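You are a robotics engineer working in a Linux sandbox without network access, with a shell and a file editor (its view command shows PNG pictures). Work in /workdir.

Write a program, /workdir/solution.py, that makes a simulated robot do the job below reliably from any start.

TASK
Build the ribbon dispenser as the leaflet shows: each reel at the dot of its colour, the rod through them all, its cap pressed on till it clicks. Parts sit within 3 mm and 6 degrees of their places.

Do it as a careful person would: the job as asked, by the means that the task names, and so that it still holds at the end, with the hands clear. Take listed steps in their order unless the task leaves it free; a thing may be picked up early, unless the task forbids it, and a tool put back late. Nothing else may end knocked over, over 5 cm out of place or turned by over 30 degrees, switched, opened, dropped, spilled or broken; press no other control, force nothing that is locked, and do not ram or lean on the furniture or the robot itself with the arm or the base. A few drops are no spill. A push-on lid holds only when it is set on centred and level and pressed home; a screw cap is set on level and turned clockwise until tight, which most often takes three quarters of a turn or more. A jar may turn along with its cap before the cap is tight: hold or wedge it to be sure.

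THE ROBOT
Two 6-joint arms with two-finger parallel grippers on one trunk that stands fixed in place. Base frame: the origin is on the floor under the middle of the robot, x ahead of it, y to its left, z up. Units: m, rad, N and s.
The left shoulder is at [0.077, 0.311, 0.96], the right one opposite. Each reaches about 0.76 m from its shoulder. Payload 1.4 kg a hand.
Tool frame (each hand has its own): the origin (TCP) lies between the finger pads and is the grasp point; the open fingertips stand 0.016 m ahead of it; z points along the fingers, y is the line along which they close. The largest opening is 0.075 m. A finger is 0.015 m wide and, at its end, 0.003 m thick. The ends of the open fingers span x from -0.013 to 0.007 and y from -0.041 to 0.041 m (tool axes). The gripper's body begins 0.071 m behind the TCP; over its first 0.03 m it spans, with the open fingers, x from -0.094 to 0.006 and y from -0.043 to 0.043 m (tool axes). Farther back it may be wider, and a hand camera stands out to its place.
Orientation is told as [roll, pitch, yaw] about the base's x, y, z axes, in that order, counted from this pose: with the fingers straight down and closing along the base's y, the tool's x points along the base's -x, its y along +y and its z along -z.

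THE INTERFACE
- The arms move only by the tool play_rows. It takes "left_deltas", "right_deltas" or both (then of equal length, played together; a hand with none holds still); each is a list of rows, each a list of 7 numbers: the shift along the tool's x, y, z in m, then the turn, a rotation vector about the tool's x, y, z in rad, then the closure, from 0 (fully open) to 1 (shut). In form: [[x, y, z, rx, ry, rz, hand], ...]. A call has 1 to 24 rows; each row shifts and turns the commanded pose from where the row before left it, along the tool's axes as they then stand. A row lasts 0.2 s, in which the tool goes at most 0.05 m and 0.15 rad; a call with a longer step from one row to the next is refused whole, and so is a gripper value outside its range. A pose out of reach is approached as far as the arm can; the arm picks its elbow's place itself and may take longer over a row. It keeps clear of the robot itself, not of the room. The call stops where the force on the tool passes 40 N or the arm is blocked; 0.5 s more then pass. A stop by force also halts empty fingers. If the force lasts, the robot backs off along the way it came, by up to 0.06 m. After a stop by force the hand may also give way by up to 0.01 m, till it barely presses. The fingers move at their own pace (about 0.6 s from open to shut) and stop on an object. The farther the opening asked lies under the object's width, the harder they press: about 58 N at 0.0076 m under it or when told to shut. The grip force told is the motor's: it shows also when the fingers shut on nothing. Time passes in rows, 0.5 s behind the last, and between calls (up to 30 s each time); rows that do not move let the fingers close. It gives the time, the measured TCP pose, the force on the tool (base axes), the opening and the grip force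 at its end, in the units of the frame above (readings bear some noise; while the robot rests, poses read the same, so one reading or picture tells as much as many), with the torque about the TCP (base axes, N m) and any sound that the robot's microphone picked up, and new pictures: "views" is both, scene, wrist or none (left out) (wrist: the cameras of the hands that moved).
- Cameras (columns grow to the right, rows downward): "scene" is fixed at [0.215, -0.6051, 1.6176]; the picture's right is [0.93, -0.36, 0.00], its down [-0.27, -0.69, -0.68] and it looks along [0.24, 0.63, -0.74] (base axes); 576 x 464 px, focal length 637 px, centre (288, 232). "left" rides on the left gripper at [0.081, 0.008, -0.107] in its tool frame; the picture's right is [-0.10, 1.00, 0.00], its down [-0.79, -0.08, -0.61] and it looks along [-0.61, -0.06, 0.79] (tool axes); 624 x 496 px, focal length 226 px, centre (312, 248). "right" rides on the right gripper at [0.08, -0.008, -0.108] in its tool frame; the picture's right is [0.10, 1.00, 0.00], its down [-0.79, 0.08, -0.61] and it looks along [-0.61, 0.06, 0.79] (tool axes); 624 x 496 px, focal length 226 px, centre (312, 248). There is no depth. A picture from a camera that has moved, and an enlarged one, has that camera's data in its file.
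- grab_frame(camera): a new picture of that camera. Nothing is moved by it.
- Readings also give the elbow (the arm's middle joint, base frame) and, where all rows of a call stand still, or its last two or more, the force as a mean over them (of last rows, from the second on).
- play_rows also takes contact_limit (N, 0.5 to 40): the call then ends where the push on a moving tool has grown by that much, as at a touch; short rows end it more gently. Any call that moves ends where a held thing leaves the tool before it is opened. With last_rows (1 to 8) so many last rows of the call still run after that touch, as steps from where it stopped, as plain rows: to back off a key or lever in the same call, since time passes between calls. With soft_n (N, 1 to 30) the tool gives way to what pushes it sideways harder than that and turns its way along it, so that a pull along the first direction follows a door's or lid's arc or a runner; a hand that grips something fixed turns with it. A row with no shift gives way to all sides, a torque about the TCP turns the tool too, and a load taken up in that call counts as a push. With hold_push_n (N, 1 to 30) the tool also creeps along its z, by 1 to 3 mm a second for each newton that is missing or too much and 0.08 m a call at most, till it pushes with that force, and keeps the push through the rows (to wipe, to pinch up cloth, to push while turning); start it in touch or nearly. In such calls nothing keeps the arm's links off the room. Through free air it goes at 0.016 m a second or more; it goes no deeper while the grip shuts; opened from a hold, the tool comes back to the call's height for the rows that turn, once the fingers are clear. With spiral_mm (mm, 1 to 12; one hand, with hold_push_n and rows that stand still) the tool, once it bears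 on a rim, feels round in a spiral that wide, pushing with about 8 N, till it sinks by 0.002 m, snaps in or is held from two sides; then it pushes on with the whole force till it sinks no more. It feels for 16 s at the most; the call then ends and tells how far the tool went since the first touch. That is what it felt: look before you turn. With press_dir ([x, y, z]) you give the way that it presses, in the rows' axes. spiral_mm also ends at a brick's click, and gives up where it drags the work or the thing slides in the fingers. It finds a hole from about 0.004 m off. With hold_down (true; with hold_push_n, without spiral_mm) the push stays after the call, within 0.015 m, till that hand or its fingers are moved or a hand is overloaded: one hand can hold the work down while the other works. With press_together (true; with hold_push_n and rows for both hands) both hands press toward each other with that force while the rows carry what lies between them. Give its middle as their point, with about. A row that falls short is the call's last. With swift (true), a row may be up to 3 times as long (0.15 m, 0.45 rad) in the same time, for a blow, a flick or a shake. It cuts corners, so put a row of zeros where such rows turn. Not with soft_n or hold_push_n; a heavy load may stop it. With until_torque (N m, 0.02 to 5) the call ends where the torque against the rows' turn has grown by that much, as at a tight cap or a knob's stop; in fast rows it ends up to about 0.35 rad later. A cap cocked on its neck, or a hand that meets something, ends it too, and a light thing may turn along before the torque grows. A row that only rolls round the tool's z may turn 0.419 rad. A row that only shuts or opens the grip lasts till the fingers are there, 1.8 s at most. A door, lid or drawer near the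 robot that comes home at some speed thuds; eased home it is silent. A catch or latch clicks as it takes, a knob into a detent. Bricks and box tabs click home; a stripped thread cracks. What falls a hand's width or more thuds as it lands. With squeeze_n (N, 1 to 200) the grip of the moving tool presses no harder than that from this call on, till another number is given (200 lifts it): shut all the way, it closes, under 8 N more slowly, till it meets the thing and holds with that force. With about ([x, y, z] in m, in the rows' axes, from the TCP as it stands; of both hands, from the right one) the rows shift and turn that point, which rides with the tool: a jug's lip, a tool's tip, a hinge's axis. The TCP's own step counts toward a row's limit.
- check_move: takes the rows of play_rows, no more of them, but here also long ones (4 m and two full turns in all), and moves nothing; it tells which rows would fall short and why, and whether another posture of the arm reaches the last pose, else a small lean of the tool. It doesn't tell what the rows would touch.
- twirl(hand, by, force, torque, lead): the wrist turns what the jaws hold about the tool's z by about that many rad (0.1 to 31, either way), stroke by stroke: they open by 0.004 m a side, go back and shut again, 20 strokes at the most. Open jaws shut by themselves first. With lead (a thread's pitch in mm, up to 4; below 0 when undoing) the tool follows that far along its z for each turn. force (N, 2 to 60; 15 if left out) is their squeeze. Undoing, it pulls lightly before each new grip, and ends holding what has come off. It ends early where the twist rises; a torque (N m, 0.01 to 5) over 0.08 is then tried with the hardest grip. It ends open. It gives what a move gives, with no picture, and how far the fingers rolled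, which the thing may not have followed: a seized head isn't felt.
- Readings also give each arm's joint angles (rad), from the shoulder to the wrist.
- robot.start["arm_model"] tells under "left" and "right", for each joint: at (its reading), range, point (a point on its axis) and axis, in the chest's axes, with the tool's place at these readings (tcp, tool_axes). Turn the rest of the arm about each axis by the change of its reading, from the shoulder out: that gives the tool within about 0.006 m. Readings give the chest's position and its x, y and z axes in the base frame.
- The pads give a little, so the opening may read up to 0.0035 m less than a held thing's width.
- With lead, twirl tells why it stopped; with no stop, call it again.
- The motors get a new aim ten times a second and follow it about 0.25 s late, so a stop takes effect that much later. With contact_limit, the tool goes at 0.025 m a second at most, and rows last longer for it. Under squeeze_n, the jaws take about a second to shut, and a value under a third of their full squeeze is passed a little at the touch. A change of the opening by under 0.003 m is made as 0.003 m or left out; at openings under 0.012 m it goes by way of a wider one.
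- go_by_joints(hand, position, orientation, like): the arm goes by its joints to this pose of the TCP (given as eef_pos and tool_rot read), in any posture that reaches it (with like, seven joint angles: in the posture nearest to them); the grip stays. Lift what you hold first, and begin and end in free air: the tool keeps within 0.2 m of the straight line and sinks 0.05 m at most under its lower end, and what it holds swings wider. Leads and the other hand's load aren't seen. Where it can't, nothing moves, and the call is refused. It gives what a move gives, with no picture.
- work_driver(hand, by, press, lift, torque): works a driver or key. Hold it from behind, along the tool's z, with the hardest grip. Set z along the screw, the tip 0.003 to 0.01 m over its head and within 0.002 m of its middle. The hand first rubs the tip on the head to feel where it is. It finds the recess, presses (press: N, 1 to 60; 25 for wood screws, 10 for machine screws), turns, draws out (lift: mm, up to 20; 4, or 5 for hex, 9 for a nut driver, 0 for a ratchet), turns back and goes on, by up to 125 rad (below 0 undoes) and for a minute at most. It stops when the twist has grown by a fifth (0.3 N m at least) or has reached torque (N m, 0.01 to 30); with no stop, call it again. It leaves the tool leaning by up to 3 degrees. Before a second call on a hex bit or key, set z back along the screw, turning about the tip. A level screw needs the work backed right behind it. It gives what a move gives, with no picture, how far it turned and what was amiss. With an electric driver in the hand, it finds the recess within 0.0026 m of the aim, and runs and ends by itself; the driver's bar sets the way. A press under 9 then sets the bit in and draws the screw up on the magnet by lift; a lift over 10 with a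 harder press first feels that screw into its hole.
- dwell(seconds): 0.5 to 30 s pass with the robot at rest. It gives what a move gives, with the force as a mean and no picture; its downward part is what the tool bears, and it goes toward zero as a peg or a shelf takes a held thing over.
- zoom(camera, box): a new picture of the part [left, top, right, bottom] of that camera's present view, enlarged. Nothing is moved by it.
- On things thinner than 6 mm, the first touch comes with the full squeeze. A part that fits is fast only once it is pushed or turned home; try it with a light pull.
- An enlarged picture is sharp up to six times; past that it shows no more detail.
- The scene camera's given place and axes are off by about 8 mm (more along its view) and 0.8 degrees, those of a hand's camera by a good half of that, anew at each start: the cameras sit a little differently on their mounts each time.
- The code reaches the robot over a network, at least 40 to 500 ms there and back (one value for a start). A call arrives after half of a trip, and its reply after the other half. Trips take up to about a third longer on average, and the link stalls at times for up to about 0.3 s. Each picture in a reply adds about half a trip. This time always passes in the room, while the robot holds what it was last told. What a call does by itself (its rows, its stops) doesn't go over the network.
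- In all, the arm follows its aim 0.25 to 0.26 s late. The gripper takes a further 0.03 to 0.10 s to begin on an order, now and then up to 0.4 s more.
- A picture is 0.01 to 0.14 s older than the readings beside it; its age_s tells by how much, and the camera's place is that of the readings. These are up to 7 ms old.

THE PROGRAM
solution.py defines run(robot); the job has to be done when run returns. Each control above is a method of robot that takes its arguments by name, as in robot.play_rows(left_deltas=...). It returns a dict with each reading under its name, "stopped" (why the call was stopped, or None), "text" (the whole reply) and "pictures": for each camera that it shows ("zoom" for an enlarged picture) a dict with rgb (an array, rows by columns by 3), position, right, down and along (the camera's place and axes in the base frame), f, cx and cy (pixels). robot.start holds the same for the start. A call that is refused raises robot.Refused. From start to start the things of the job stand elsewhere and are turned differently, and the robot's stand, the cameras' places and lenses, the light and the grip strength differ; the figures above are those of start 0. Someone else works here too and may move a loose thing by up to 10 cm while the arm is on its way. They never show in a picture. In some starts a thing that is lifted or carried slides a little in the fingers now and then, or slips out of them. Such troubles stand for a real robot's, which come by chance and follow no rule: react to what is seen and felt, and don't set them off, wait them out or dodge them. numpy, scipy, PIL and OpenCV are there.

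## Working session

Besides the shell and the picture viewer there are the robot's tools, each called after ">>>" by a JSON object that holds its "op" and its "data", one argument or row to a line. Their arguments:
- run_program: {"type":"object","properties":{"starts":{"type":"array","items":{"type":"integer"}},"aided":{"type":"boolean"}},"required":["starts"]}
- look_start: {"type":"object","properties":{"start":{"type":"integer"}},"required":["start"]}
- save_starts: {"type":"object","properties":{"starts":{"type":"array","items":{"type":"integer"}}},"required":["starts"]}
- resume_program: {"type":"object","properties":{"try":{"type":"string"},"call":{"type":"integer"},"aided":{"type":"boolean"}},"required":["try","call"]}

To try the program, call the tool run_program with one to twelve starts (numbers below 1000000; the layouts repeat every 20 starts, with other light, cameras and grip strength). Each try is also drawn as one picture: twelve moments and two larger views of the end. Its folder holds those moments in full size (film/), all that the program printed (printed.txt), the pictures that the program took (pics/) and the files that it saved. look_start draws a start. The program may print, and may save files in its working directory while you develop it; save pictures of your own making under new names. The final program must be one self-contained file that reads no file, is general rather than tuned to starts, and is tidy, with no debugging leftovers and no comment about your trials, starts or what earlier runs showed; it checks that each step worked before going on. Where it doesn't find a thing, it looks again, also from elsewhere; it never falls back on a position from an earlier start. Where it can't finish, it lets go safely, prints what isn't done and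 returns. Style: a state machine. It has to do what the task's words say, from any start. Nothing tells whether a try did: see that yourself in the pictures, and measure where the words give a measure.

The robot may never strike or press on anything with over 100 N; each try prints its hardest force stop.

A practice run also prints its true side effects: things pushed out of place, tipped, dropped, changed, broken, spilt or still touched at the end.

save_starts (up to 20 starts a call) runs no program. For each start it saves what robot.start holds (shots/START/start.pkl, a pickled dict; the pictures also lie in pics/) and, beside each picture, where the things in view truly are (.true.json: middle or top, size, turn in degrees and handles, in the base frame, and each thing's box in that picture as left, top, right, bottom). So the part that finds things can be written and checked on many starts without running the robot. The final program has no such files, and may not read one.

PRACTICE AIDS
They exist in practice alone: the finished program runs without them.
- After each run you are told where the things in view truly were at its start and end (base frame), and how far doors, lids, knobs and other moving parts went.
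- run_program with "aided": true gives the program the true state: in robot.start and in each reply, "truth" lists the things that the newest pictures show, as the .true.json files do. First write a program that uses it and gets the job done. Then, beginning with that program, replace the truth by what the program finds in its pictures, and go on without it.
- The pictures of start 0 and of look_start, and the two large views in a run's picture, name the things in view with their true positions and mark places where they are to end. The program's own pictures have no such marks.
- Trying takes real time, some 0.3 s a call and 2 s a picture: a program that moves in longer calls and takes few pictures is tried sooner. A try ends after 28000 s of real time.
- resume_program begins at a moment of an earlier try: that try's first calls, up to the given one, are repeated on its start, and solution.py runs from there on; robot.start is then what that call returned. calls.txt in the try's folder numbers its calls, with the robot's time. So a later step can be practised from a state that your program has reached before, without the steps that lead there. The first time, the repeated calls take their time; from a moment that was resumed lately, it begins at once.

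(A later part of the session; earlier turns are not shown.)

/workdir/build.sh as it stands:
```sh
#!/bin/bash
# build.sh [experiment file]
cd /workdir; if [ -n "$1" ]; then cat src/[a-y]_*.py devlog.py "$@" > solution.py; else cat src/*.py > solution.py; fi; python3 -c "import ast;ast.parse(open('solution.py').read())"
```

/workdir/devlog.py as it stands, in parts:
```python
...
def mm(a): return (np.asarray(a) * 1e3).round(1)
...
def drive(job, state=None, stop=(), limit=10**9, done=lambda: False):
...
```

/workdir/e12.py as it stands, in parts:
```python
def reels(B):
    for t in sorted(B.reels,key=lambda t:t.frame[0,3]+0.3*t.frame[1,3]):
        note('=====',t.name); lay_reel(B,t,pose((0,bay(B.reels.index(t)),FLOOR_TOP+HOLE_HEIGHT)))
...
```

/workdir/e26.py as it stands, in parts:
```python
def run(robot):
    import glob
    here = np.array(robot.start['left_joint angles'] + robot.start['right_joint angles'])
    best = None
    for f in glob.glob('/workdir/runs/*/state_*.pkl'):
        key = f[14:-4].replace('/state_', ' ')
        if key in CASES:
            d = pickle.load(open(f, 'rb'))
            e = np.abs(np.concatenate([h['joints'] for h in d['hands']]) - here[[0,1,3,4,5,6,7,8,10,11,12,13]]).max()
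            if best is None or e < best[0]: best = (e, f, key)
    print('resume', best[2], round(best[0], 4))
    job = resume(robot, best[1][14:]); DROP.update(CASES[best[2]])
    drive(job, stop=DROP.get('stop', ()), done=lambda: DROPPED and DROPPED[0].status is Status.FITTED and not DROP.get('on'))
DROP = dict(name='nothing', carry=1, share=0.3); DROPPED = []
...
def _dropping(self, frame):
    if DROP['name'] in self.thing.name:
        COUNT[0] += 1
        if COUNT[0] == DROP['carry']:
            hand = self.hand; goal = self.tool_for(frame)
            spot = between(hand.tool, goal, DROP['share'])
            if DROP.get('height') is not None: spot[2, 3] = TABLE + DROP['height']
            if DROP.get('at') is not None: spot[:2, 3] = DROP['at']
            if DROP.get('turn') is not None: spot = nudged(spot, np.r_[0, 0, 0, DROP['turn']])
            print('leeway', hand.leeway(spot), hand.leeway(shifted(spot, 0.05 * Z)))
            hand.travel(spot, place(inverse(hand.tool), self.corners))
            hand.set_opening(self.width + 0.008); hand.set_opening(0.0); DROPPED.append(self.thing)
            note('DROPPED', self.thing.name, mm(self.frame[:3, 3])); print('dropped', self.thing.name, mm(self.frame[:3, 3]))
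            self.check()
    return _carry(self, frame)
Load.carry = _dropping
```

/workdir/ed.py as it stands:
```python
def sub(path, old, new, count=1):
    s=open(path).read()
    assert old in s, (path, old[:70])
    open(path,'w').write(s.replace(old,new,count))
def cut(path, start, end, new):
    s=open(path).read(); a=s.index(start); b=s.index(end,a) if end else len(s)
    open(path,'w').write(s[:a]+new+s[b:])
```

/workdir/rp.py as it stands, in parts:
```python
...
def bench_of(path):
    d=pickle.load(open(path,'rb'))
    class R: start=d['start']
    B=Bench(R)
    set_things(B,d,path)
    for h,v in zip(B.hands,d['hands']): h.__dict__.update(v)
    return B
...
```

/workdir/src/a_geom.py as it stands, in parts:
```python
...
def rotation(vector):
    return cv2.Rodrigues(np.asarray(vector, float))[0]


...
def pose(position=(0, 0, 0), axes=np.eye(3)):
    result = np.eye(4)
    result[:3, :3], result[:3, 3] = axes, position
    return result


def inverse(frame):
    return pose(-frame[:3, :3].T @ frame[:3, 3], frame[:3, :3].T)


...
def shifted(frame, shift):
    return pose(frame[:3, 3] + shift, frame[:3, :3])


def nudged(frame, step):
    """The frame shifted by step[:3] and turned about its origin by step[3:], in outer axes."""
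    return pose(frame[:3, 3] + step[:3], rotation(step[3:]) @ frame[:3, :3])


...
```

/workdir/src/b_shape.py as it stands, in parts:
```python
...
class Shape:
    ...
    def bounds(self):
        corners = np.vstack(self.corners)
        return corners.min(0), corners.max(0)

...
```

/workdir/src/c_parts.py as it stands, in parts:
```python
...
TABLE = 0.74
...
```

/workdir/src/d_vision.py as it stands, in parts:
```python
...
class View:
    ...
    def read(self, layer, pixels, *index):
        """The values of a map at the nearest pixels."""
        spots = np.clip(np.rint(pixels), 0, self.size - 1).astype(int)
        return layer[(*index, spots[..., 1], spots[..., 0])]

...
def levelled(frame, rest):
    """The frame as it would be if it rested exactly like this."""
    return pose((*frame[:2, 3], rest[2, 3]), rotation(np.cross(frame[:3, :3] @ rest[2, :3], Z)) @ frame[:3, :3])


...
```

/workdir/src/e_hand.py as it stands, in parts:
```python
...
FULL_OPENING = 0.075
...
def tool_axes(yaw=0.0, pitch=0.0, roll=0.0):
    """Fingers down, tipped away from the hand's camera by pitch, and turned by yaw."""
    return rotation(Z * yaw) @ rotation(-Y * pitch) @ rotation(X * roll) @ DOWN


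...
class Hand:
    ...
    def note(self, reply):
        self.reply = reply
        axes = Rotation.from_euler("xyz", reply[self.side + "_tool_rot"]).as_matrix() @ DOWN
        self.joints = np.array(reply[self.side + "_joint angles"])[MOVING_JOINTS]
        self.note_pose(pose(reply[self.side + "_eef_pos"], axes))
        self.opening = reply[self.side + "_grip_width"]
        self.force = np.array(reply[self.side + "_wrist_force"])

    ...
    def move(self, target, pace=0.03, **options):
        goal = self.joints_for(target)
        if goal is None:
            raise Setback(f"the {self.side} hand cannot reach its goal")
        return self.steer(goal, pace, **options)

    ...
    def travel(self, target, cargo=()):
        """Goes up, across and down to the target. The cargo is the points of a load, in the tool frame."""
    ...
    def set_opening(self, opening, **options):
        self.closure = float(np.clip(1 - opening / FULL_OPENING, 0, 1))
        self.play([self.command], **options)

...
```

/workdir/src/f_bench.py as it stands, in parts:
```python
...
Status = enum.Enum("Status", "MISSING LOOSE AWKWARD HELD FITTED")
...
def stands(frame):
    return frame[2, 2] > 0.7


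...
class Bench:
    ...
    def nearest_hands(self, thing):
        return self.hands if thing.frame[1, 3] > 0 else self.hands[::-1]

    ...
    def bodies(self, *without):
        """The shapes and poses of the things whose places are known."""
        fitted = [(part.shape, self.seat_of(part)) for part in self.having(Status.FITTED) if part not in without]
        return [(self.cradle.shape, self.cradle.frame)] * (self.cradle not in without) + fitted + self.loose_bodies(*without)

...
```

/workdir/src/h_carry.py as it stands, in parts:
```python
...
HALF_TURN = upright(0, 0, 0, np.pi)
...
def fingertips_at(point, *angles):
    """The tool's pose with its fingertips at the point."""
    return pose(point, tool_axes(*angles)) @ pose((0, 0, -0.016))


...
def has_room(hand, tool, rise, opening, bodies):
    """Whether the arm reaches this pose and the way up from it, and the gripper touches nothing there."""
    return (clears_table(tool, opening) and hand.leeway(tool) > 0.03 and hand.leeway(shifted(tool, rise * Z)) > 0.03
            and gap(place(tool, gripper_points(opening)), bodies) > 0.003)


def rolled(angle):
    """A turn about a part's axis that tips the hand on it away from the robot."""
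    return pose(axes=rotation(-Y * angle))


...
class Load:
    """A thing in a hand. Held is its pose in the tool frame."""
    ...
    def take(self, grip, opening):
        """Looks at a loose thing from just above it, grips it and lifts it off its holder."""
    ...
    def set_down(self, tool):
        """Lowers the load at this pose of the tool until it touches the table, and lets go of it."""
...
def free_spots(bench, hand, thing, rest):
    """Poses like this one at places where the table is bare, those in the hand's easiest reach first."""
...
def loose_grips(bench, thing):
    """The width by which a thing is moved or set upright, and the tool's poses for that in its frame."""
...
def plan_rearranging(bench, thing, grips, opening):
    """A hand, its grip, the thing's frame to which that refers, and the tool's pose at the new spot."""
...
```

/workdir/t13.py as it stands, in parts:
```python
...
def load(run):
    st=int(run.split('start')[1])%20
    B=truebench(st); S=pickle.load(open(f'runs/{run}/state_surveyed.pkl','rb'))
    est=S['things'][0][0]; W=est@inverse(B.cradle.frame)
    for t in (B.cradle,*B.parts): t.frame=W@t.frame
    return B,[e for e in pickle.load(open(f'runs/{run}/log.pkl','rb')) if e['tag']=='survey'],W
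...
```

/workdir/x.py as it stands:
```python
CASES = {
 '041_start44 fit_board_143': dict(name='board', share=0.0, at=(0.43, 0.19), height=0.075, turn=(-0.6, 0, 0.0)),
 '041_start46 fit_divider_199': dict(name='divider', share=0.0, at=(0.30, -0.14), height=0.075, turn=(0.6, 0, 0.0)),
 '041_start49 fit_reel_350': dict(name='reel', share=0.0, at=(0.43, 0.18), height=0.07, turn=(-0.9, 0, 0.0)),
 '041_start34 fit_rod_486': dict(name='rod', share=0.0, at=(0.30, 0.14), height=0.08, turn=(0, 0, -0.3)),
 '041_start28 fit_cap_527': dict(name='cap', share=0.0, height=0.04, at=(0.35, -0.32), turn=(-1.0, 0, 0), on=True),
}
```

>>> {"op": "resume_program", "data": {
  "try": "041_start49",
  "call": 350
}}

```text
start 49: the program ran to its end; ended at 883 s after 167 calls; force stops 0; side effects: none; picture: runs/051_start49/film.png
truly, at the start (base frame, m): dispenser cradle middle [0.463, 0.055, 0.755], turned 106.0 degrees; end board middle [0.44, 0.24, 0.773], turned -90.0 degrees; end board middle [0.44, -0.14, 0.773], turned -90.0 degrees; divider middle [0.255, -0.14, 0.767], turned -90.0 degrees; divider middle [0.255, -0.195, 0.767], turned -90.0 degrees; divider middle [0.255, -0.25, 0.767], turned -90.0 degrees; divider middle [0.35, -0.17, 0.767], turned -90.0 degrees; divider middle [0.35, -0.225, 0.767], turned -90.0 degrees; red satin reel middle [0.35, 0.302, 0.765], turned 180.0 degrees; orange satin reel middle [0.255, 0.24, 0.765], turned 180.0 degrees; yellow satin reel middle [0.35, 0.364, 0.765], turned 180.0 degrees; green satin reel middle [0.255, 0.364, 0.765], turned 180.0 degrees; blue satin reel middle [0.35, 0.24, 0.765], turned 180.0 degrees; purple satin reel middle [0.255, 0.302, 0.765], turned 180.0 degrees; reel rod middle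 [0.255, 0.055, 0.756], turned -90.0 degrees; rod cap middle [0.44, -0.23, 0.749], turned 90.0 degrees
truly, at the end (base frame, m): dispenser cradle middle [0.36, 0.028, 0.755], turned -91.0 degrees; end board middle [0.362, 0.133, 0.787], turned -91.0 degrees; end board middle [0.358, -0.076, 0.787], turned -91.0 degrees; divider middle [0.359, -0.04, 0.781], turned -91.0 degrees; divider middle [0.36, -0.006, 0.781], turned -90.0 degrees; divider middle [0.36, 0.029, 0.781], turned -91.0 degrees; divider middle [0.36, 0.063, 0.781], turned -91.0 degrees; divider middle [0.36, 0.097, 0.781], turned -90.0 degrees; red satin reel middle [0.361, 0.115, 0.783], turned 179.0 degrees; orange satin reel middle [0.36, 0.079, 0.783], turned -1.0 degrees; yellow satin reel middle [0.36, 0.045, 0.782], turned 179.0 degrees; green satin reel middle [0.36, 0.011, 0.783], turned -1.0 degrees; blue satin reel middle [0.359, -0.024, 0.782], turned -1.0 degrees; purple satin reel middle [0.359, -0.056, 0.783], turned -171.0 degrees; reel rod middle [0.255, 0.055, 0.756], turned -90.0 degrees; rod cap middle [0.44, -0.23, 0.749], turned 90.0 degrees
resume 041_start49 fit_reel_350 0.0035
leeway 0.691768874553364 0.6916845930908928
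dropped orange reel [429.4 155.9 789. ]
fit_reel 367 the orange reel has slipped out of the fingers
stopped at choose_step 517
```

>>> {"op": "resume_program", "data": {
  "try": "041_start28",
  "call": 527
}}

```text
start 28: the program ran to its end; ended at 970 s after 136 calls; force stops 0; side effects: none; picture: runs/052_start28/film.png
truly, at the start (base frame, m): dispenser cradle middle [0.416, 0.002, 0.755], turned 87.0 degrees; end board middle [0.44, 0.19, 0.773], turned -90.0 degrees; end board middle [0.44, -0.19, 0.773], turned -90.0 degrees; divider middle [0.255, -0.19, 0.767], turned -90.0 degrees; divider middle [0.255, -0.245, 0.767], turned -90.0 degrees; divider middle [0.255, -0.3, 0.767], turned -90.0 degrees; divider middle [0.35, -0.22, 0.767], turned -90.0 degrees; divider middle [0.35, -0.275, 0.767], turned -90.0 degrees; red satin reel middle [0.35, 0.252, 0.765], turned 180.0 degrees; orange satin reel middle [0.255, 0.19, 0.765], turned 180.0 degrees; yellow satin reel middle [0.35, 0.314, 0.765], turned 180.0 degrees; green satin reel middle [0.255, 0.314, 0.765], turned 180.0 degrees; blue satin reel middle [0.35, 0.19, 0.765], turned 180.0 degrees; purple satin reel middle [0.255, 0.252, 0.765], turned 180.0 degrees; reel rod middle [0.255, 0.005, 0.756], turned -90.0 degrees; rod cap middle [0.44, -0.28, 0.749], turned 90.0 degrees
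truly, at the end (base frame, m): dispenser cradle middle [0.355, -0.009, 0.755], turned -89.0 degrees; end board middle [0.352, 0.096, 0.787], turned -88.0 degrees; end board middle [0.358, -0.113, 0.787], turned -89.0 degrees; divider middle [0.356, -0.077, 0.781], turned -89.0 degrees; divider middle [0.356, -0.043, 0.781], turned -89.0 degrees; divider middle [0.355, -0.009, 0.781], turned -89.0 degrees; divider middle [0.354, 0.026, 0.781], turned -88.0 degrees; divider middle [0.353, 0.06, 0.781], turned -88.0 degrees; red satin reel middle [0.353, 0.077, 0.783], turned -179.0 degrees; orange satin reel middle [0.354, 0.043, 0.782], turned -115.0 degrees; yellow satin reel middle [0.354, 0.011, 0.783], turned -179.0 degrees; green satin reel middle [0.355, -0.026, 0.783], turned 1.0 degrees; blue satin reel middle [0.356, -0.058, 0.783], turned 1.0 degrees; purple satin reel middle [0.357, -0.096, 0.783], turned 1.0 degrees; reel rod middle [0.356, -0.004, 0.782], turned -178.0 degrees; rod cap middle [0.36, -0.13, 0.782], turned -177.0 degrees
resume 041_start28 fit_cap_527 0.0082
leeway 0.4549232078067653 0.4559518975664054
dropped cap [ 348.9 -327.3  769.3]
fit_cap 557 the cap has slipped out of the fingers
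The dispenser is built.
end 663 220
```

```bash
cd /workdir && cat > nt.sh <<'E'
#!/bin/bash
# nt.sh RUN [from-pattern] [lines]
grep -v "^\[[0-9]*\] \(left\|right\) \|sink\|STATE\|close view\|  low \|hover\|\] in \|     left\|     right\|force\|offset\|cap at\|rod at" runs/$1/notes.txt | sed 's/np.float64//g' | cut -c1-170 | sed -n "/${2:-.}/,\$p" | head -${3:-30}
E
chmod +x nt.sh; ./nt.sh 050_start44 DROPPED 8; echo; ./nt.sh 051_start49 DROPPED 22; echo; ./nt.sh 052_start28 DROPPED 26
```

```text
[159] DROPPED end board [428.2 167.7 783. ]
[164] measure 0.92 206 [ -3.1   0.1 -14.9  -1.  -13.    3.5]

[367] DROPPED orange reel [429.4 155.9 789. ]
[367] SETBACK the orange reel has slipped out of the fingers
[367] ===== recover 27
[370] ===== find_parts 31
[379] candidates orange reel [((0.73), 3, 427.0, 155.0, 764.0), ((0.73), 3, 427.0, 155.0, 764.0), ((0.73), 3, 427.0, 155.0, 764.0)]
[379] found orange reel [((0.73), 3)] [426.8 154.6 764.5] 1 [-0.  0.  1.]
[379] ===== fit_reel 44
[383] inspect purple reel 0.93 178 [ 3.5 -0.7 -2.2  0.4 -0.8  2.8]
[387] taken [ 1.2 -0.1 -0.3 -0.7  8.7  2.6] [ 1.   0.3  1.   0.2 -2.1 -0. ] 0.0236
[410] ===== fit_reel 88
[414] inspect green reel 0.92 178 [ 3.4  1.6 -1.8  2.2 -0.4  4.3]
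[418] taken [ 0.9  0.4 -0.8 -3.5 -4.7 -3.6] [-1.  -0.3 -1.2  2.1 -1.7  0.2] 0.0236
[432] ===== fit_reel 121
[436] inspect blue reel 0.93 178 [ 4.8 -0.  -2.2 -0.4 -0.4  6.9]
[439] taken [ 0.1  0.1 -0.4  3.  -1.1 -1.4] [-0.5  0.2 -0.7 -2.  -0.2  0.8] 0.0236
[453] ===== fit_reel 150
[457] inspect red reel 0.91 178 [ 4.2  0.3 -2.2  0.  -0.5  2.9]
[463] taken [ 0.8  0.9  0.8  2.5  1.7 -4.2] [ 0.   0.7  0.2 -2.  -0.3  1.8] 0.0236
[476] ===== fit_reel 181
[480] inspect yellow reel 0.92 180 [ 3.9  1.9 -2.1 -0.2 -0.3 -0.9]
[483] taken [ 1.6 -0.8 -0.2 -0.8  1.3  0.7] [-0.4 -0.4 -0.2 -0.1  0.1  2. ] 0.0236
[496] ===== fit_reel 209

[557] DROPPED cap [ 348.9 -327.3  769.3]
[557] SETBACK the cap has slipped out of the fingers
[557] ===== recover 42
[566] ===== find_parts 55
[573] candidates cap [((0.96), 3, 350.0, -295.0, 749.0), (0.0, 0, 709.0, 143.0, 749.0), ((0.64), 2, 351.0, -296.0, 749.0), ((0.64), 1, 165.0, -324.0, 750.0), (0.0, 0, 166
[573] found cap [((0.96), 3)] [ 350.1 -294.9  749. ] 178 [ 0. -0.  1.]
[573] ===== fit_cap 64
[575] inspect cap 0.72 98 [-1.   2.5  4.8  0.1 -0.3 42.5]
[575] bore -1 0.04539837 0.043167226
[580] inspect cap 0.87 93 [ -1.1  -2.2  -3.6  -3.9   0.7 -54.2]
[583] felt 10.0 seen 1.2
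[587] taken [ 0.1  0.  -1.   2.6 -1.7  0.1] [-0.  -0.3 -0.2  0.  -0.   0. ] 0.0175
[595] taken [ 0.1  0.9 -0.5 -1.3  1.2  2.9] [-0.1 -0.1  0.1  0.   0.  -2. ] 0.019
[600] measure 1.0 50 [  0.    1.2  -2.3 -11.3  -0.2  -2.4]
[605] measure 0.96 49 [-0.1 -0.1 -1.5 -0.9 -0.  -0.2]
[609] REPLY play_rows heard: snap ['heard']
[616] ===== centre_rod 166
[619] end rod 2.1 0.4323908632451838
[622] end cap 1.6 0.5180022239685058
[622] ends [2.1 1.6]
[628] end cap 1.6 0.499127721786499
[630] end cap 1.5 0.5268470764160156
[632] end cap 1.6 0.5273556232452392
[634] end cap 1.5 0.5004370212554932
[636] end cap 1.6 0.5376508235931396
[638] end cap 1.1 0.5563556671142578
```

```bash
cd /workdir && python3 - <<'E'
from ed import *
sub('e26.py','hand.set_opening(self.width + 0.008); hand.set_opening(0.0);','hand.set_opening(FULL_OPENING); frame_ = self.frame; hand.move(shifted(hand.tool, 0.07 * Z)); self.held = inverse(hand.tool) @ frame_; hand.set_opening(0.0);')
sub('x.py',"height=0.07, turn=(-0.9, 0, 0.0)","height=0.075, turn=(-1.0, 0, 0.0)")
sub('x.py',"name='reel', ","name='reel', carry=1, ")
sub('e26.py',"    drive(job, stop=","    job.setbacks = 0\n    drive(job, stop=")
sub('e26.py',"done=lambda: DROPPED and DROPPED[0].status is Status.FITTED and not DROP.get('on'))","done=lambda: DROPPED and not DROP.get('on') and (DROPPED[0].status is Status.FITTED or DROP.get('early') and DROPPED[0].status is Status.LOOSE and stands(DROPPED[0].frame)))")
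sub('x.py',"turn=(-1.0, 0, 0.0)","turn=(-1.0, 0, 0.0), early=True")
sub('x.py',"turn=(0.6, 0, 0.0)","turn=(0.7, 0, 0.0), early=True")
sub('x.py',"turn=(-0.6, 0, 0.0)","turn=(-0.8, 0, 0.0)")
E
./build.sh e26.py x.py
```

```text
(no output)
```

>>> {"op": "resume_program", "data": {
  "try": "041_start44",
  "call": 143
}}

```text
start 44: the program ran to its end; ended at 434 s after 105 calls; force stops 0; side effects: none; picture: runs/053_start44/film.png
truly, at the start (base frame, m): dispenser cradle middle [0.391, 0.021, 0.755], turned 77.0 degrees; end board middle [0.44, 0.24, 0.773], turned -90.0 degrees; end board middle [0.44, -0.14, 0.773], turned -90.0 degrees; divider middle [0.255, -0.14, 0.767], turned -90.0 degrees; divider middle [0.255, -0.195, 0.767], turned -90.0 degrees; divider middle [0.255, -0.25, 0.767], turned -90.0 degrees; divider middle [0.35, -0.17, 0.767], turned -90.0 degrees; divider middle [0.35, -0.225, 0.767], turned -90.0 degrees; red satin reel middle [0.35, 0.302, 0.765], turned 180.0 degrees; orange satin reel middle [0.255, 0.24, 0.765], turned 180.0 degrees; yellow satin reel middle [0.35, 0.364, 0.765], turned 180.0 degrees; green satin reel middle [0.255, 0.364, 0.765], turned 180.0 degrees; blue satin reel middle [0.35, 0.24, 0.765], turned 180.0 degrees; purple satin reel middle [0.255, 0.302, 0.765], turned 180.0 degrees; reel rod middle [0.255, 0.055, 0.756], turned -90.0 degrees; rod cap middle [0.44, -0.23, 0.749], turned 90.0 degrees
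truly, at the end (base frame, m): dispenser cradle middle [0.358, 0.026, 0.755], turned -92.0 degrees; end board middle [0.362, 0.13, 0.787], turned 88.0 degrees; end board middle [0.44, -0.14, 0.773], turned -90.0 degrees; divider middle [0.255, -0.14, 0.767], turned -90.0 degrees; divider middle [0.255, -0.195, 0.767], turned -90.0 degrees; divider middle [0.255, -0.25, 0.767], turned -90.0 degrees; divider middle [0.35, -0.17, 0.767], turned -90.0 degrees; divider middle [0.35, -0.225, 0.767], turned -90.0 degrees; red satin reel middle [0.35, 0.302, 0.765], turned 180.0 degrees; orange satin reel middle [0.255, 0.24, 0.765], turned 180.0 degrees; yellow satin reel middle [0.35, 0.364, 0.765], turned 180.0 degrees; green satin reel middle [0.255, 0.364, 0.765], turned 180.0 degrees; blue satin reel middle [0.35, 0.24, 0.765], turned 180.0 degrees; purple satin reel middle [0.255, 0.302, 0.765], turned 180.0 degrees; reel rod middle [0.255, 0.055, 0.756], turned -90.0 degrees; rod cap middle [0.44, -0.23, 0.749], turned 90.0 degrees
resume 041_start44 fit_board_143 0.0048
leeway 0.7478443552599049 0.6057755010775088
dropped end board [431.2 163.5 790.2]
fit_board 158 the end board has slipped out of the fingers
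stopped at choose_step 248
```

>>> {"op": "resume_program", "data": {
  "try": "041_start49",
  "call": 350
}}

```text
start 49: the program ran to its end; ended at 667 s after 29 calls; force stops 0; side effects: none; picture: runs/054_start49/film.png
truly, at the start (base frame, m): dispenser cradle middle [0.463, 0.055, 0.755], turned 106.0 degrees; end board middle [0.44, 0.24, 0.773], turned -90.0 degrees; end board middle [0.44, -0.14, 0.773], turned -90.0 degrees; divider middle [0.255, -0.14, 0.767], turned -90.0 degrees; divider middle [0.255, -0.195, 0.767], turned -90.0 degrees; divider middle [0.255, -0.25, 0.767], turned -90.0 degrees; divider middle [0.35, -0.17, 0.767], turned -90.0 degrees; divider middle [0.35, -0.225, 0.767], turned -90.0 degrees; red satin reel middle [0.35, 0.302, 0.765], turned 180.0 degrees; orange satin reel middle [0.255, 0.24, 0.765], turned 180.0 degrees; yellow satin reel middle [0.35, 0.364, 0.765], turned 180.0 degrees; green satin reel middle [0.255, 0.364, 0.765], turned 180.0 degrees; blue satin reel middle [0.35, 0.24, 0.765], turned 180.0 degrees; purple satin reel middle [0.255, 0.302, 0.765], turned 180.0 degrees; reel rod middle [0.255, 0.055, 0.756], turned -90.0 degrees; rod cap middle [0.44, -0.23, 0.749], turned 90.0 degrees
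truly, at the end (base frame, m): dispenser cradle middle [0.36, 0.028, 0.755], turned -91.0 degrees; end board middle [0.362, 0.133, 0.787], turned -91.0 degrees; end board middle [0.358, -0.076, 0.787], turned -91.0 degrees; divider middle [0.359, -0.04, 0.781], turned -91.0 degrees; divider middle [0.36, -0.006, 0.781], turned -90.0 degrees; divider middle [0.36, 0.029, 0.781], turned -91.0 degrees; divider middle [0.36, 0.063, 0.781], turned -91.0 degrees; divider middle [0.36, 0.097, 0.781], turned -90.0 degrees; red satin reel middle [0.35, 0.302, 0.765], turned 180.0 degrees; orange satin reel middle [0.434, 0.143, 0.765], turned 179.0 degrees; yellow satin reel middle [0.35, 0.364, 0.765], turned 180.0 degrees; blue satin reel middle [0.35, 0.24, 0.765], turned 180.0 degrees; reel rod middle [0.255, 0.055, 0.756], turned -90.0 degrees; rod cap middle [0.44, -0.23, 0.749], turned 90.0 degrees; leaflet middle [0.682, -0.02, 0.873], turned -81.0 degrees
resume 041_start49 fit_reel_350 0.0035
leeway 0.5879570259765136 0.5878845794658751
dropped orange reel [430.6 152.5 796.3]
fit_reel 368 the orange reel has slipped out of the fingers
stopped at choose_step 379
```

```bash
cd /workdir && ./nt.sh 053_start44 DROPPED 24; echo; ./nt.sh 054_start49 DROPPED 22
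```

```text
[158] DROPPED end board [431.2 163.5 790.2]
[158] SETBACK the end board has slipped out of the fingers
[158] ===== recover 21
[161] ===== find_parts 25
[171] candidates end board [(0.0, 0, 448.0, -159.0, 769.0), (0.0, 0, 448.0, -160.0, 769.0), (0.0, 0, 448.0, -163.0, 769.0), ((0.95), 3, 420.0, 170.0, 744.0), ((0.44), 2, 
[171] found end board [((0.95), 3)] [419.9 169.6 744.5] -111 [0. 1. 0.]
[171] ===== rearrange 39
[171] rearrange left [419.9 169.6 744.5] to [441.2 265.5 757.6] [-0.01  0.52 -0.85] [ 0.   -0.52 -0.85]
[175] inspect end board 0.9 112 [-1.8  0.6  0.6  5.9  2.8 -2.4]
[177] felt 1.7 seen 0.6
[179] taken [ 0.3 -0.5 -1.3  3.8  2.4 -1.7] [-0.2  0.4  0.  -0.1  1.7  2.1] 0.0566
[185] touch [-1.2 -0.4 -0.4 -3.9 10.   1.1]
[185] let go [-1.2 -0.4 -0.4 -3.9 10.   1.1]
[187] ===== find_parts 63
[196] candidates end board [(0.0, 0, 447.0, -158.0, 769.0), ((0.93), 1, 447.0, -158.0, 769.0), (0.0, 0, 447.0, -159.0, 769.0), (0.0, 0, 321.0, 99.0, 769.0), ((0.96), 3, 4
[196] found end board [((0.96), 3)] [437.9 280.7 744.5] -140 [-0.  1. -0.]
[196] ===== rearrange 76
[196] rearrange left [437.9 280.7 744.5] to [401.2 173.3 800.9] [ 0.01  0.58 -0.81] [-0.   -0.81 -0.58]
[200] inspect end board 0.93 94 [ 0.7 -0.3 -0.5 15.1  9.8 -2.3]
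[202] felt 3.5 seen -0.5
[205] taken [-1.2  0.7 -0.8 -4.  -9.1 -4.3] [ 0.7 -0.7 -0.4 -3.8 -8.9 -0.6] 0.0566
[210] touch [ -1.2  -0.9   1.4 -10.7   5.3   4.2]
[212] let go [-0.7 -0.6  2.4 -6.6  4.4  5.8]
[214] ===== find_parts 101

[368] DROPPED orange reel [430.6 152.5 796.3]
[368] SETBACK the orange reel has slipped out of the fingers
[368] ===== recover 28
[370] ===== find_parts 30
[379] candidates orange reel [((0.73), 3, 429.0, 150.0, 764.0), ((0.72), 3, 429.0, 150.0, 764.0), ((0.73), 3, 429.0, 150.0, 764.0)]
[379] found orange reel [((0.73), 3)] [428.6 149.7 764.5] 0 [-0.  0.  1.]
```

```bash
cd /workdir && cat >> e26.py <<'E'
def knock(job, thing, lie_index):
    B = job.bench; flat = thing.lies[lie_index][0]; old = thing.frame
    thing.frame = pose(old[:3, 3], flat[:3, :3]); width, grips = loose_grips(B, thing); thing.frame = old
    opening = min(FULL_OPENING, width + 0.02); hand = B.nearest_hands(thing)[0]
    for grip, roll, turn in itertools.product(grips, np.arange(12) * np.pi / 6, (np.eye(4), HALF_TURN)):
        if has_room(hand, thing.levelled(old) @ turn @ rolled(roll) @ grip, 0.04, opening, B.bodies(thing)):
            for yaw in np.arange(12) * np.pi / 6:
                for spot in itertools.islice(free_spots(B, hand, thing, nudged(flat, (0, 0, 0, 0, 0, yaw))), 4):
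                    if has_room(hand, spot @ grip, 0.04, opening, B.bodies()):
                        thing.frame = old @ turn @ rolled(roll); load = Load(B, hand, thing, width)
                        load.take(grip, opening); load.set_down(spot @ grip); DROPPED.append(thing); note('DROPPED'); return
    print('no knock'); raise SystemExit
E
python3 - <<'E'
from ed import *
sub('e26.py',"    job.setbacks = 0\n","    DROP.get('prepare', lambda job: 0)(job)\n")
E
cat > x.py <<'E'
def awkward_rod(job): job.bench.rod.status = Status.AWKWARD; job.most_fitted = 13; DROPPED.append(job.bench.rod); note('DROPPED')
CASES = {
 '041_start46 fit_divider_199': dict(name='divider', share=0.0, at=(0.30, -0.14), height=0.04, turn=(0, 0, 1.3)),
 '041_start49 fit_reel_350': dict(prepare=lambda job: knock(job, job.bench.reels[1], 1), early=True),
 '041_start34 fit_rod_486': dict(prepare=awkward_rod),
 '041_start28 fit_cap_527': dict(prepare=lambda job: knock(job, job.bench.cap, 1)),
}
E
./build.sh e26.py x.py
```

```text
(no output)
```

>>> {"op": "resume_program", "data": {
  "try": "041_start49",
  "call": 350
}}

```text
start 49: the program ran to its end; ended at 612 s after 0 calls; force stops 0; side effects: none; picture: runs/055_start49/film.png
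truly, at the start (base frame, m): dispenser cradle middle [0.463, 0.055, 0.755], turned 106.0 degrees; end board middle [0.44, 0.24, 0.773], turned -90.0 degrees; end board middle [0.44, -0.14, 0.773], turned -90.0 degrees; divider middle [0.255, -0.14, 0.767], turned -90.0 degrees; divider middle [0.255, -0.195, 0.767], turned -90.0 degrees; divider middle [0.255, -0.25, 0.767], turned -90.0 degrees; divider middle [0.35, -0.17, 0.767], turned -90.0 degrees; divider middle [0.35, -0.225, 0.767], turned -90.0 degrees; red satin reel middle [0.35, 0.302, 0.765], turned 180.0 degrees; orange satin reel middle [0.255, 0.24, 0.765], turned 180.0 degrees; yellow satin reel middle [0.35, 0.364, 0.765], turned 180.0 degrees; green satin reel middle [0.255, 0.364, 0.765], turned 180.0 degrees; blue satin reel middle [0.35, 0.24, 0.765], turned 180.0 degrees; purple satin reel middle [0.255, 0.302, 0.765], turned 180.0 degrees; reel rod middle [0.255, 0.055, 0.756], turned -90.0 degrees; rod cap middle [0.44, -0.23, 0.749], turned 90.0 degrees
truly, at the end (base frame, m): dispenser cradle middle [0.36, 0.028, 0.755], turned -91.0 degrees; end board middle [0.362, 0.133, 0.787], turned -91.0 degrees; end board middle [0.358, -0.076, 0.787], turned -91.0 degrees; divider middle [0.359, -0.04, 0.781], turned -91.0 degrees; divider middle [0.36, -0.006, 0.781], turned -90.0 degrees; divider middle [0.36, 0.029, 0.781], turned -91.0 degrees; divider middle [0.36, 0.063, 0.781], turned -91.0 degrees; divider middle [0.36, 0.097, 0.781], turned -90.0 degrees; red satin reel middle [0.35, 0.302, 0.765], turned 180.0 degrees; orange satin reel middle [0.255, 0.24, 0.765], turned 180.0 degrees; yellow satin reel middle [0.35, 0.364, 0.765], turned 180.0 degrees; green satin reel middle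 [0.255, 0.364, 0.765], turned 180.0 degrees; blue satin reel middle [0.35, 0.24, 0.765], turned 180.0 degrees; purple satin reel middle [0.255, 0.302, 0.765], turned 180.0 degrees; reel rod middle [0.255, 0.055, 0.756], turned -90.0 degrees; rod cap middle [0.44, -0.23, 0.749], turned 90.0 degrees
resume 041_start49 fit_reel_350 0.0035
no knock
```

>>> {"op": "resume_program", "data": {
  "try": "041_start28",
  "call": 527
}}

```text
start 28: the program ran to its end; ended at 773 s after 0 calls; force stops 0; side effects: none; picture: runs/056_start28/film.png
truly, at the start (base frame, m): dispenser cradle middle [0.416, 0.002, 0.755], turned 87.0 degrees; end board middle [0.44, 0.19, 0.773], turned -90.0 degrees; end board middle [0.44, -0.19, 0.773], turned -90.0 degrees; divider middle [0.255, -0.19, 0.767], turned -90.0 degrees; divider middle [0.255, -0.245, 0.767], turned -90.0 degrees; divider middle [0.255, -0.3, 0.767], turned -90.0 degrees; divider middle [0.35, -0.22, 0.767], turned -90.0 degrees; divider middle [0.35, -0.275, 0.767], turned -90.0 degrees; red satin reel middle [0.35, 0.252, 0.765], turned 180.0 degrees; orange satin reel middle [0.255, 0.19, 0.765], turned 180.0 degrees; yellow satin reel middle [0.35, 0.314, 0.765], turned 180.0 degrees; green satin reel middle [0.255, 0.314, 0.765], turned 180.0 degrees; blue satin reel middle [0.35, 0.19, 0.765], turned 180.0 degrees; purple satin reel middle [0.255, 0.252, 0.765], turned 180.0 degrees; reel rod middle [0.255, 0.005, 0.756], turned -90.0 degrees; rod cap middle [0.44, -0.28, 0.749], turned 90.0 degrees
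truly, at the end (base frame, m): dispenser cradle middle [0.355, -0.009, 0.755], turned -89.0 degrees; end board middle [0.352, 0.096, 0.787], turned -88.0 degrees; divider middle [0.356, -0.043, 0.781], turned -89.0 degrees; divider middle [0.355, -0.009, 0.781], turned -89.0 degrees; divider middle [0.354, 0.026, 0.781], turned -88.0 degrees; divider middle [0.353, 0.06, 0.781], turned -88.0 degrees; red satin reel middle [0.353, 0.077, 0.783], turned -179.0 degrees; orange satin reel middle [0.354, 0.043, 0.782], turned -77.0 degrees; yellow satin reel middle [0.354, 0.011, 0.783], turned -179.0 degrees; green satin reel middle [0.355, -0.026, 0.783], turned 1.0 degrees; reel rod middle [0.354, -0.002, 0.782], turned -178.0 degrees; leaflet middle [0.681, 0.006, 0.873], turned -103.0 degrees
resume 041_start28 fit_cap_527 0.0082
no knock
```

>>> {"op": "resume_program", "data": {
  "try": "041_start34",
  "call": 486
}}

```text
start 34: the program ran to its end; ended at 929 s after 94 calls; force stops 0; side effects: none; picture: runs/057_start34/film.png
truly, at the start (base frame, m): dispenser cradle middle [0.444, -0.009, 0.755], turned 63.0 degrees; end board middle [0.49, 0.19, 0.773], turned -90.0 degrees; end board middle [0.49, -0.19, 0.773], turned -90.0 degrees; divider middle [0.305, -0.19, 0.767], turned -90.0 degrees; divider middle [0.305, -0.245, 0.767], turned -90.0 degrees; divider middle [0.305, -0.3, 0.767], turned -90.0 degrees; divider middle [0.4, -0.22, 0.767], turned -90.0 degrees; divider middle [0.4, -0.275, 0.767], turned -90.0 degrees; red satin reel middle [0.4, 0.252, 0.765], turned 180.0 degrees; orange satin reel middle [0.305, 0.19, 0.765], turned 180.0 degrees; yellow satin reel middle [0.4, 0.314, 0.765], turned 180.0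 degrees; green satin reel middle [0.305, 0.314, 0.765], turned 180.0 degrees; blue satin reel middle [0.4, 0.19, 0.765], turned 180.0 degrees; purple satin reel middle [0.305, 0.252, 0.765], turned 180.0 degrees; reel rod middle [0.305, 0.005, 0.756], turned -90.0 degrees; rod cap middle [0.49, -0.28, 0.749], turned 90.0 degrees
truly, at the end (base frame, m): dispenser cradle middle [0.388, -0.021, 0.755], turned -92.0 degrees; end board middle [0.392, 0.083, 0.787], turned -92.0 degrees; end board middle [0.385, -0.125, 0.787], turned -92.0 degrees; divider middle [0.386, -0.09, 0.781], turned -92.0 degrees; divider middle [0.387, -0.055, 0.781], turned -92.0 degrees; divider middle [0.389, -0.021, 0.781], turned -92.0 degrees; divider middle [0.39, 0.013, 0.781], turned -92.0 degrees; divider middle [0.39, 0.048, 0.781], turned -91.0 degrees; red satin reel middle [0.391, 0.066, 0.783], turned 178.0 degrees; orange satin reel middle [0.39, 0.03, 0.782], turned -108.0 degrees; yellow satin reel middle [0.389, -0.002, 0.782], turned -96.0 degrees; green satin reel middle [0.388, -0.038, 0.783], turned 170.0 degrees; blue satin reel middle [0.387, -0.071, 0.783], turned -2.0 degrees; purple satin reel middle [0.386, -0.108, 0.783], turned -2.0 degrees; reel rod middle [0.389, -0.015, 0.782], turned 178.0 degrees; rod cap middle [0.49, -0.28, 0.749], turned 90.0 degrees
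resume 041_start34 fit_rod_486 0.0072
stopped at choose_step 580
```

```bash
cd /workdir && ./nt.sh 055_start49 . 24; echo; ./nt.sh 056_start28 . 30; echo; ./nt.sh 057_start34 . 16
```

```text
[486] DROPPED
[486] ===== rearrange 0
[486] rearrange left [312.4  25.3 756. ] to [484.4  23.3 757.8] [ 0.01 -0.25 -0.97] [ 0.   -0.22 -0.97]
[490] inspect rod 0.86 210 [-1.2 -6.8 -2.4 -3.9 -0.2 -6.7]
[493] taken [ 1.2 -1.4  0.5  2.4 -1.7 -2.4] [ 0.1  0.8 -0.4 -0.   1.9  1.5] 0.0068
[501] touch [-0.7 -0.9 -0.1 -1.   2.9  0.3]
[501] let go [-0.7 -0.9 -0.1 -1.   2.9  0.3]
[504] ===== find_parts 26
[519] candidates rod [((0.88), 3, 479.0, 20.0, 756.0), ((0.96), 3, 484.0, 23.0, 747.0)]
[519] found rod [((0.96), 3)] [483.8  23.4 747.2] 0 [0.   0.03 1.  ]
[519] ===== fit_rod 48
[523] inspect rod 0.96 190 [ 0.8  1.2 -5.1 -0.7  0.3  2.9]
[526] felt 3.2 seen -5.1
[529] taken [ 0.8  1.3  0.1 -2.9 -0.3  0.9] [ 0.4  0.3  0.3 -0.  -0.9  0.5] 0.019
[542] measure 0.81 395 [ 0.6 -0.1 -4.8  8.6  0.  -3.9]
[546] poised [  0.  238.5  -0.4] [0.2 4.4 1.6] [-0.8 -1.3 -2.5] 0.019grep: runs/055_start49/notes.txt: No such file or directory
grep: runs/056_start28/notes.txt: No such file or directory
```

```bash
cd /workdir && python3 - <<'E'
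from ed import *
sub('e26.py',"DROPPED.append(self.thing)\n","DROPPED.append(self.thing)\n            if DROP.get('push'):\n                a = fingertips_at(frame_[:3, 3] * (1, 1, 0) + (0, -0.03, TABLE + 0.04), 0, 0.3); hand.travel(a); hand.move(shifted(a, 0.05 * Y), 0.005); hand.move(shifted(hand.tool, 0.06 * Z)); self.held = inverse(hand.tool) @ frame_\n")
E
cat > x.py <<'E'
CASES = {
 '041_start46 fit_divider_199': dict(name='divider', share=0.0, at=(0.30, -0.14), height=0.055, turn=(0, 0, 1.3)),
 '041_start49 fit_reel_350': dict(name='reel', share=0.0, at=(0.46, 0.16), height=0.058, push=True, early=True),
 '041_start28 fit_cap_527': dict(name='cap', share=0.0, height=0.028, at=(0.36, -0.29), turn=(-1.5, 0, 0)),
}
E
./build.sh e26.py x.py
```

```text
(no output)
```

>>> {"op": "resume_program", "data": {
  "try": "041_start49",
  "call": 350
}}

```text
start 49: the program ran to its end; ended at 676 s after 34 calls; force stops 0; side effects: none; picture: runs/058_start49/film.png
truly, at the start (base frame, m): dispenser cradle middle [0.463, 0.055, 0.755], turned 106.0 degrees; end board middle [0.44, 0.24, 0.773], turned -90.0 degrees; end board middle [0.44, -0.14, 0.773], turned -90.0 degrees; divider middle [0.255, -0.14, 0.767], turned -90.0 degrees; divider middle [0.255, -0.195, 0.767], turned -90.0 degrees; divider middle [0.255, -0.25, 0.767], turned -90.0 degrees; divider middle [0.35, -0.17, 0.767], turned -90.0 degrees; divider middle [0.35, -0.225, 0.767], turned -90.0 degrees; red satin reel middle [0.35, 0.302, 0.765], turned 180.0 degrees; orange satin reel middle [0.255, 0.24, 0.765], turned 180.0 degrees; yellow satin reel middle [0.35, 0.364, 0.765], turned 180.0 degrees; green satin reel middle [0.255, 0.364, 0.765], turned 180.0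 degrees; blue satin reel middle [0.35, 0.24, 0.765], turned 180.0 degrees; purple satin reel middle [0.255, 0.302, 0.765], turned 180.0 degrees; reel rod middle [0.255, 0.055, 0.756], turned -90.0 degrees; rod cap middle [0.44, -0.23, 0.749], turned 90.0 degrees
truly, at the end (base frame, m): dispenser cradle middle [0.36, 0.028, 0.755], turned -91.0 degrees; end board middle [0.362, 0.133, 0.787], turned -91.0 degrees; end board middle [0.358, -0.076, 0.787], turned -91.0 degrees; divider middle [0.359, -0.04, 0.781], turned -91.0 degrees; divider middle [0.36, -0.006, 0.781], turned -90.0 degrees; divider middle [0.36, 0.029, 0.781], turned -91.0 degrees; divider middle [0.36, 0.063, 0.781], turned -91.0 degrees; divider middle [0.36, 0.097, 0.781], turned -90.0 degrees; orange satin reel middle [0.49, 0.178, 0.765], turned 150.0 degrees; reel rod middle [0.255, 0.055, 0.756], turned -90.0 degrees; rod cap middle [0.44, -0.23, 0.749], turned 90.0 degrees; leaflet middle [0.682, -0.02, 0.873], turned -81.0 degrees
resume 041_start49 fit_reel_350 0.0035
leeway 0.5413422334281921 0.3859000987278639
dropped orange reel [461.2 158.3 763.1]
fit_reel 372 the orange reel has slipped out of the fingers
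stopped at choose_step 384
```

>>> {"op": "resume_program", "data": {
  "try": "041_start28",
  "call": 527
}}

```text
start 28: the program ran to its end; ended at 922 s after 94 calls; force stops 0; side effects: none; picture: runs/059_start28/film.png
truly, at the start (base frame, m): dispenser cradle middle [0.416, 0.002, 0.755], turned 87.0 degrees; end board middle [0.44, 0.19, 0.773], turned -90.0 degrees; end board middle [0.44, -0.19, 0.773], turned -90.0 degrees; divider middle [0.255, -0.19, 0.767], turned -90.0 degrees; divider middle [0.255, -0.245, 0.767], turned -90.0 degrees; divider middle [0.255, -0.3, 0.767], turned -90.0 degrees; divider middle [0.35, -0.22, 0.767], turned -90.0 degrees; divider middle [0.35, -0.275, 0.767], turned -90.0 degrees; red satin reel middle [0.35, 0.252, 0.765], turned 180.0 degrees; orange satin reel middle [0.255, 0.19, 0.765], turned 180.0 degrees; yellow satin reel middle [0.35, 0.314, 0.765], turned 180.0 degrees; green satin reel middle [0.255, 0.314, 0.765], turned 180.0 degrees; blue satin reel middle [0.35, 0.19, 0.765], turned 180.0 degrees; purple satin reel middle [0.255, 0.252, 0.765], turned 180.0 degrees; reel rod middle [0.255, 0.005, 0.756], turned -90.0 degrees; rod cap middle [0.44, -0.28, 0.749], turned 90.0 degrees
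truly, at the end (base frame, m): dispenser cradle middle [0.355, -0.009, 0.755], turned -88.0 degrees; end board middle [0.352, 0.096, 0.787], turned -88.0 degrees; end board middle [0.358, -0.113, 0.787], turned -88.0 degrees; divider middle [0.356, -0.077, 0.781], turned -88.0 degrees; divider middle [0.356, -0.043, 0.781], turned -88.0 degrees; divider middle [0.355, -0.009, 0.781], turned -88.0 degrees; divider middle [0.354, 0.026, 0.781], turned -88.0 degrees; divider middle [0.353, 0.06, 0.781], turned -88.0 degrees; red satin reel middle [0.353, 0.077, 0.783], turned -178.0 degrees; orange satin reel middle [0.353, 0.043, 0.782], turned -83.0 degrees; yellow satin reel middle [0.354, 0.011, 0.783], turned -178.0 degrees; green satin reel middle [0.355, -0.026, 0.783], turned 2.0 degrees; blue satin reel middle [0.356, -0.058, 0.783], turned 2.0 degrees; purple satin reel middle [0.357, -0.096, 0.783], turned 2.0 degrees; reel rod middle [0.355, -0.003, 0.782], turned -178.0 degrees; rod cap middle [0.358, -0.129, 0.782], turned -178.0 degrees
resume 041_start28 fit_cap_527 0.0082
leeway -0.1115506897306946 -0.10956262912510395
dropped cap [ 369.7 -301.9  787.7]
fit_cap 559 the cap has slipped out of the fingers
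stopped at choose_step 621
```

```bash
cd /workdir && ./nt.sh 058_start49 DROP 24; echo; ./nt.sh 059_start28 DROP 34
```

```text
[372] DROPPED orange reel [461.2 158.3 763.1]
[372] SETBACK the orange reel has slipped out of the fingers
[372] ===== recover 33
[374] ===== find_parts 36
[384] candidates orange reel [((0.81), 2, 484.0, 185.0, 764.0), ((0.81), 2, 484.0, 185.0, 764.0)]
[384] found orange reel [((0.81), 2)] [484.1 185.2 764.5] 151 [-0. -0.  1.]

[559] DROPPED cap [ 369.7 -301.9  787.7]
[559] SETBACK the cap has slipped out of the fingers
[559] ===== recover 60
[569] ===== find_parts 73
[576] candidates cap [((1.0), 2, 390.0, -328.0, 749.0), ((0.33), 1, 706.0, 143.0, 749.0), ((0.71), 3, 386.0, -327.0, 750.0), ((0.71), 3, 386.0, -327.0, 750.0)]
[576] found cap [((1.0), 2)] [ 389.6 -328.1  749. ] 168 [ 0. -0.  1.]
[576] ===== fit_cap 81
[578] inspect cap 0.83 98 [ 0.6  3.2  5.7 -1.  -0.2 26. ]
[578] bore -1 0.10248108 0.0988756
[583] inspect cap 0.94 93 [ -2.   -3.1  -4.5  -2.8   1.2 -44.7]
[585] felt 3.7 seen 1.2
[590] taken [-0.1 -1.1 -1.   4.8 -3.8  1. ] [-0.   0.1 -0.   2.  -0.5 -0. ] 0.0176
[598] taken [-0.3  1.3 -0.  -2.5  2.  -2.6] [-0.1 -0.1 -0.5  0.   1.7 -1.1] 0.019
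[603] measure 0.94 50 [-0.1  2.1 -0.3 -4.3 -0.1 -5.2]
[610] measure 0.96 51 [ 0.  -0.6 -2.2 -7.7 -0.2 -0.7]
[614] REPLY play_rows heard: snap ['heard']
```

```bash
cd /workdir && python3 - <<'E'
from ed import *
cut('e26.py',"    for grip, roll, turn in itertools.product(grips, np.arange","    print('no knock')",'''    level = rotation(-X * np.sign(flat[2, 1]) * np.pi / 2); high = thing.shape.bounds[1]
    grips = [pose(axes[:, 2] * depth, axes) for depth in ((0.0, -0.006) if thing is not B.cap else (-0.011,)) for lean in (0.8, -0.8, 0.9, -0.9) for side in (1, -1) for axes in [level @ tool_axes(side * np.pi / 2, lean)]]
    for grip, roll, turn in itertools.product(grips, np.arange(12) * np.pi / 6, (np.eye(4), HALF_TURN)):
        if has_room(hand, thing.levelled(old) @ turn @ rolled(roll) @ grip, 0.04, opening, B.bodies(thing)):
            for yaw in np.arange(12) * np.pi / 6:
                for spot in itertools.islice(free_spots(B, hand, thing, nudged(flat, (0, 0, 0, 0, 0, yaw))), 8):
                    if has_room(hand, spot @ grip, 0.04, opening, B.bodies(thing)):
                        if dry: return spot, grip
                        thing.frame = old @ turn @ rolled(roll); load = Load(B, hand, thing, width)
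                        load.take(grip, opening); load.set_down(spot @ grip); DROPPED.append(thing); note('DROPPED'); return
''')
sub('e26.py','def knock(job, thing, lie_index):','def knock(job, thing, lie_index, dry=False):')
E
cat > t36.py <<'E'
from rp import *
s=open('e26.py').read(); exec(s[s.index('def knock'):].replace('raise SystemExit','pass'))
class J: pass
for path,get in (('runs/058_start49/state_stop.pkl',lambda B:B.reels[1]),('runs/041_start28/state_fit_cap_527.pkl',lambda B:B.cap)):
    J.bench=B=bench_of(path); t=get(B); r=knock(J,t,1,True); print(r and mm(r[0][:3,3]))
    for k in range(1,len(t.lies)):
        t.frame=shifted(t.lies[k][0],(0.44,0.18,0) if t is not B.cap else (0.37,-0.29,0)); w,g=loose_grips(B,t)
        t0=time.time(); h,grip,f,goal=plan_rearranging(B,t,g,min(.075,w+.02)); print(t.name,h.side,(f@grip)[:3,2],goal[:3,2],(goal@inverse(grip))[:3,1],round(time.time()-t0,1))
E
python3 t36.py
```

```text
no knock
None
orange reel left [ 0.   -0.64 -0.77] [-0.   -0.7  -0.71] [0.  1.  0.1] 1.3
no knock
None
cap right [ 0.    0.58 -0.81] [ 0.    0.58 -0.81] [-0. -0.  1.] 1.3
cap right [ 0.29 -0.5  -0.81] [-0.    0.58 -0.81] [-0.  0. -1.] 1.4
```

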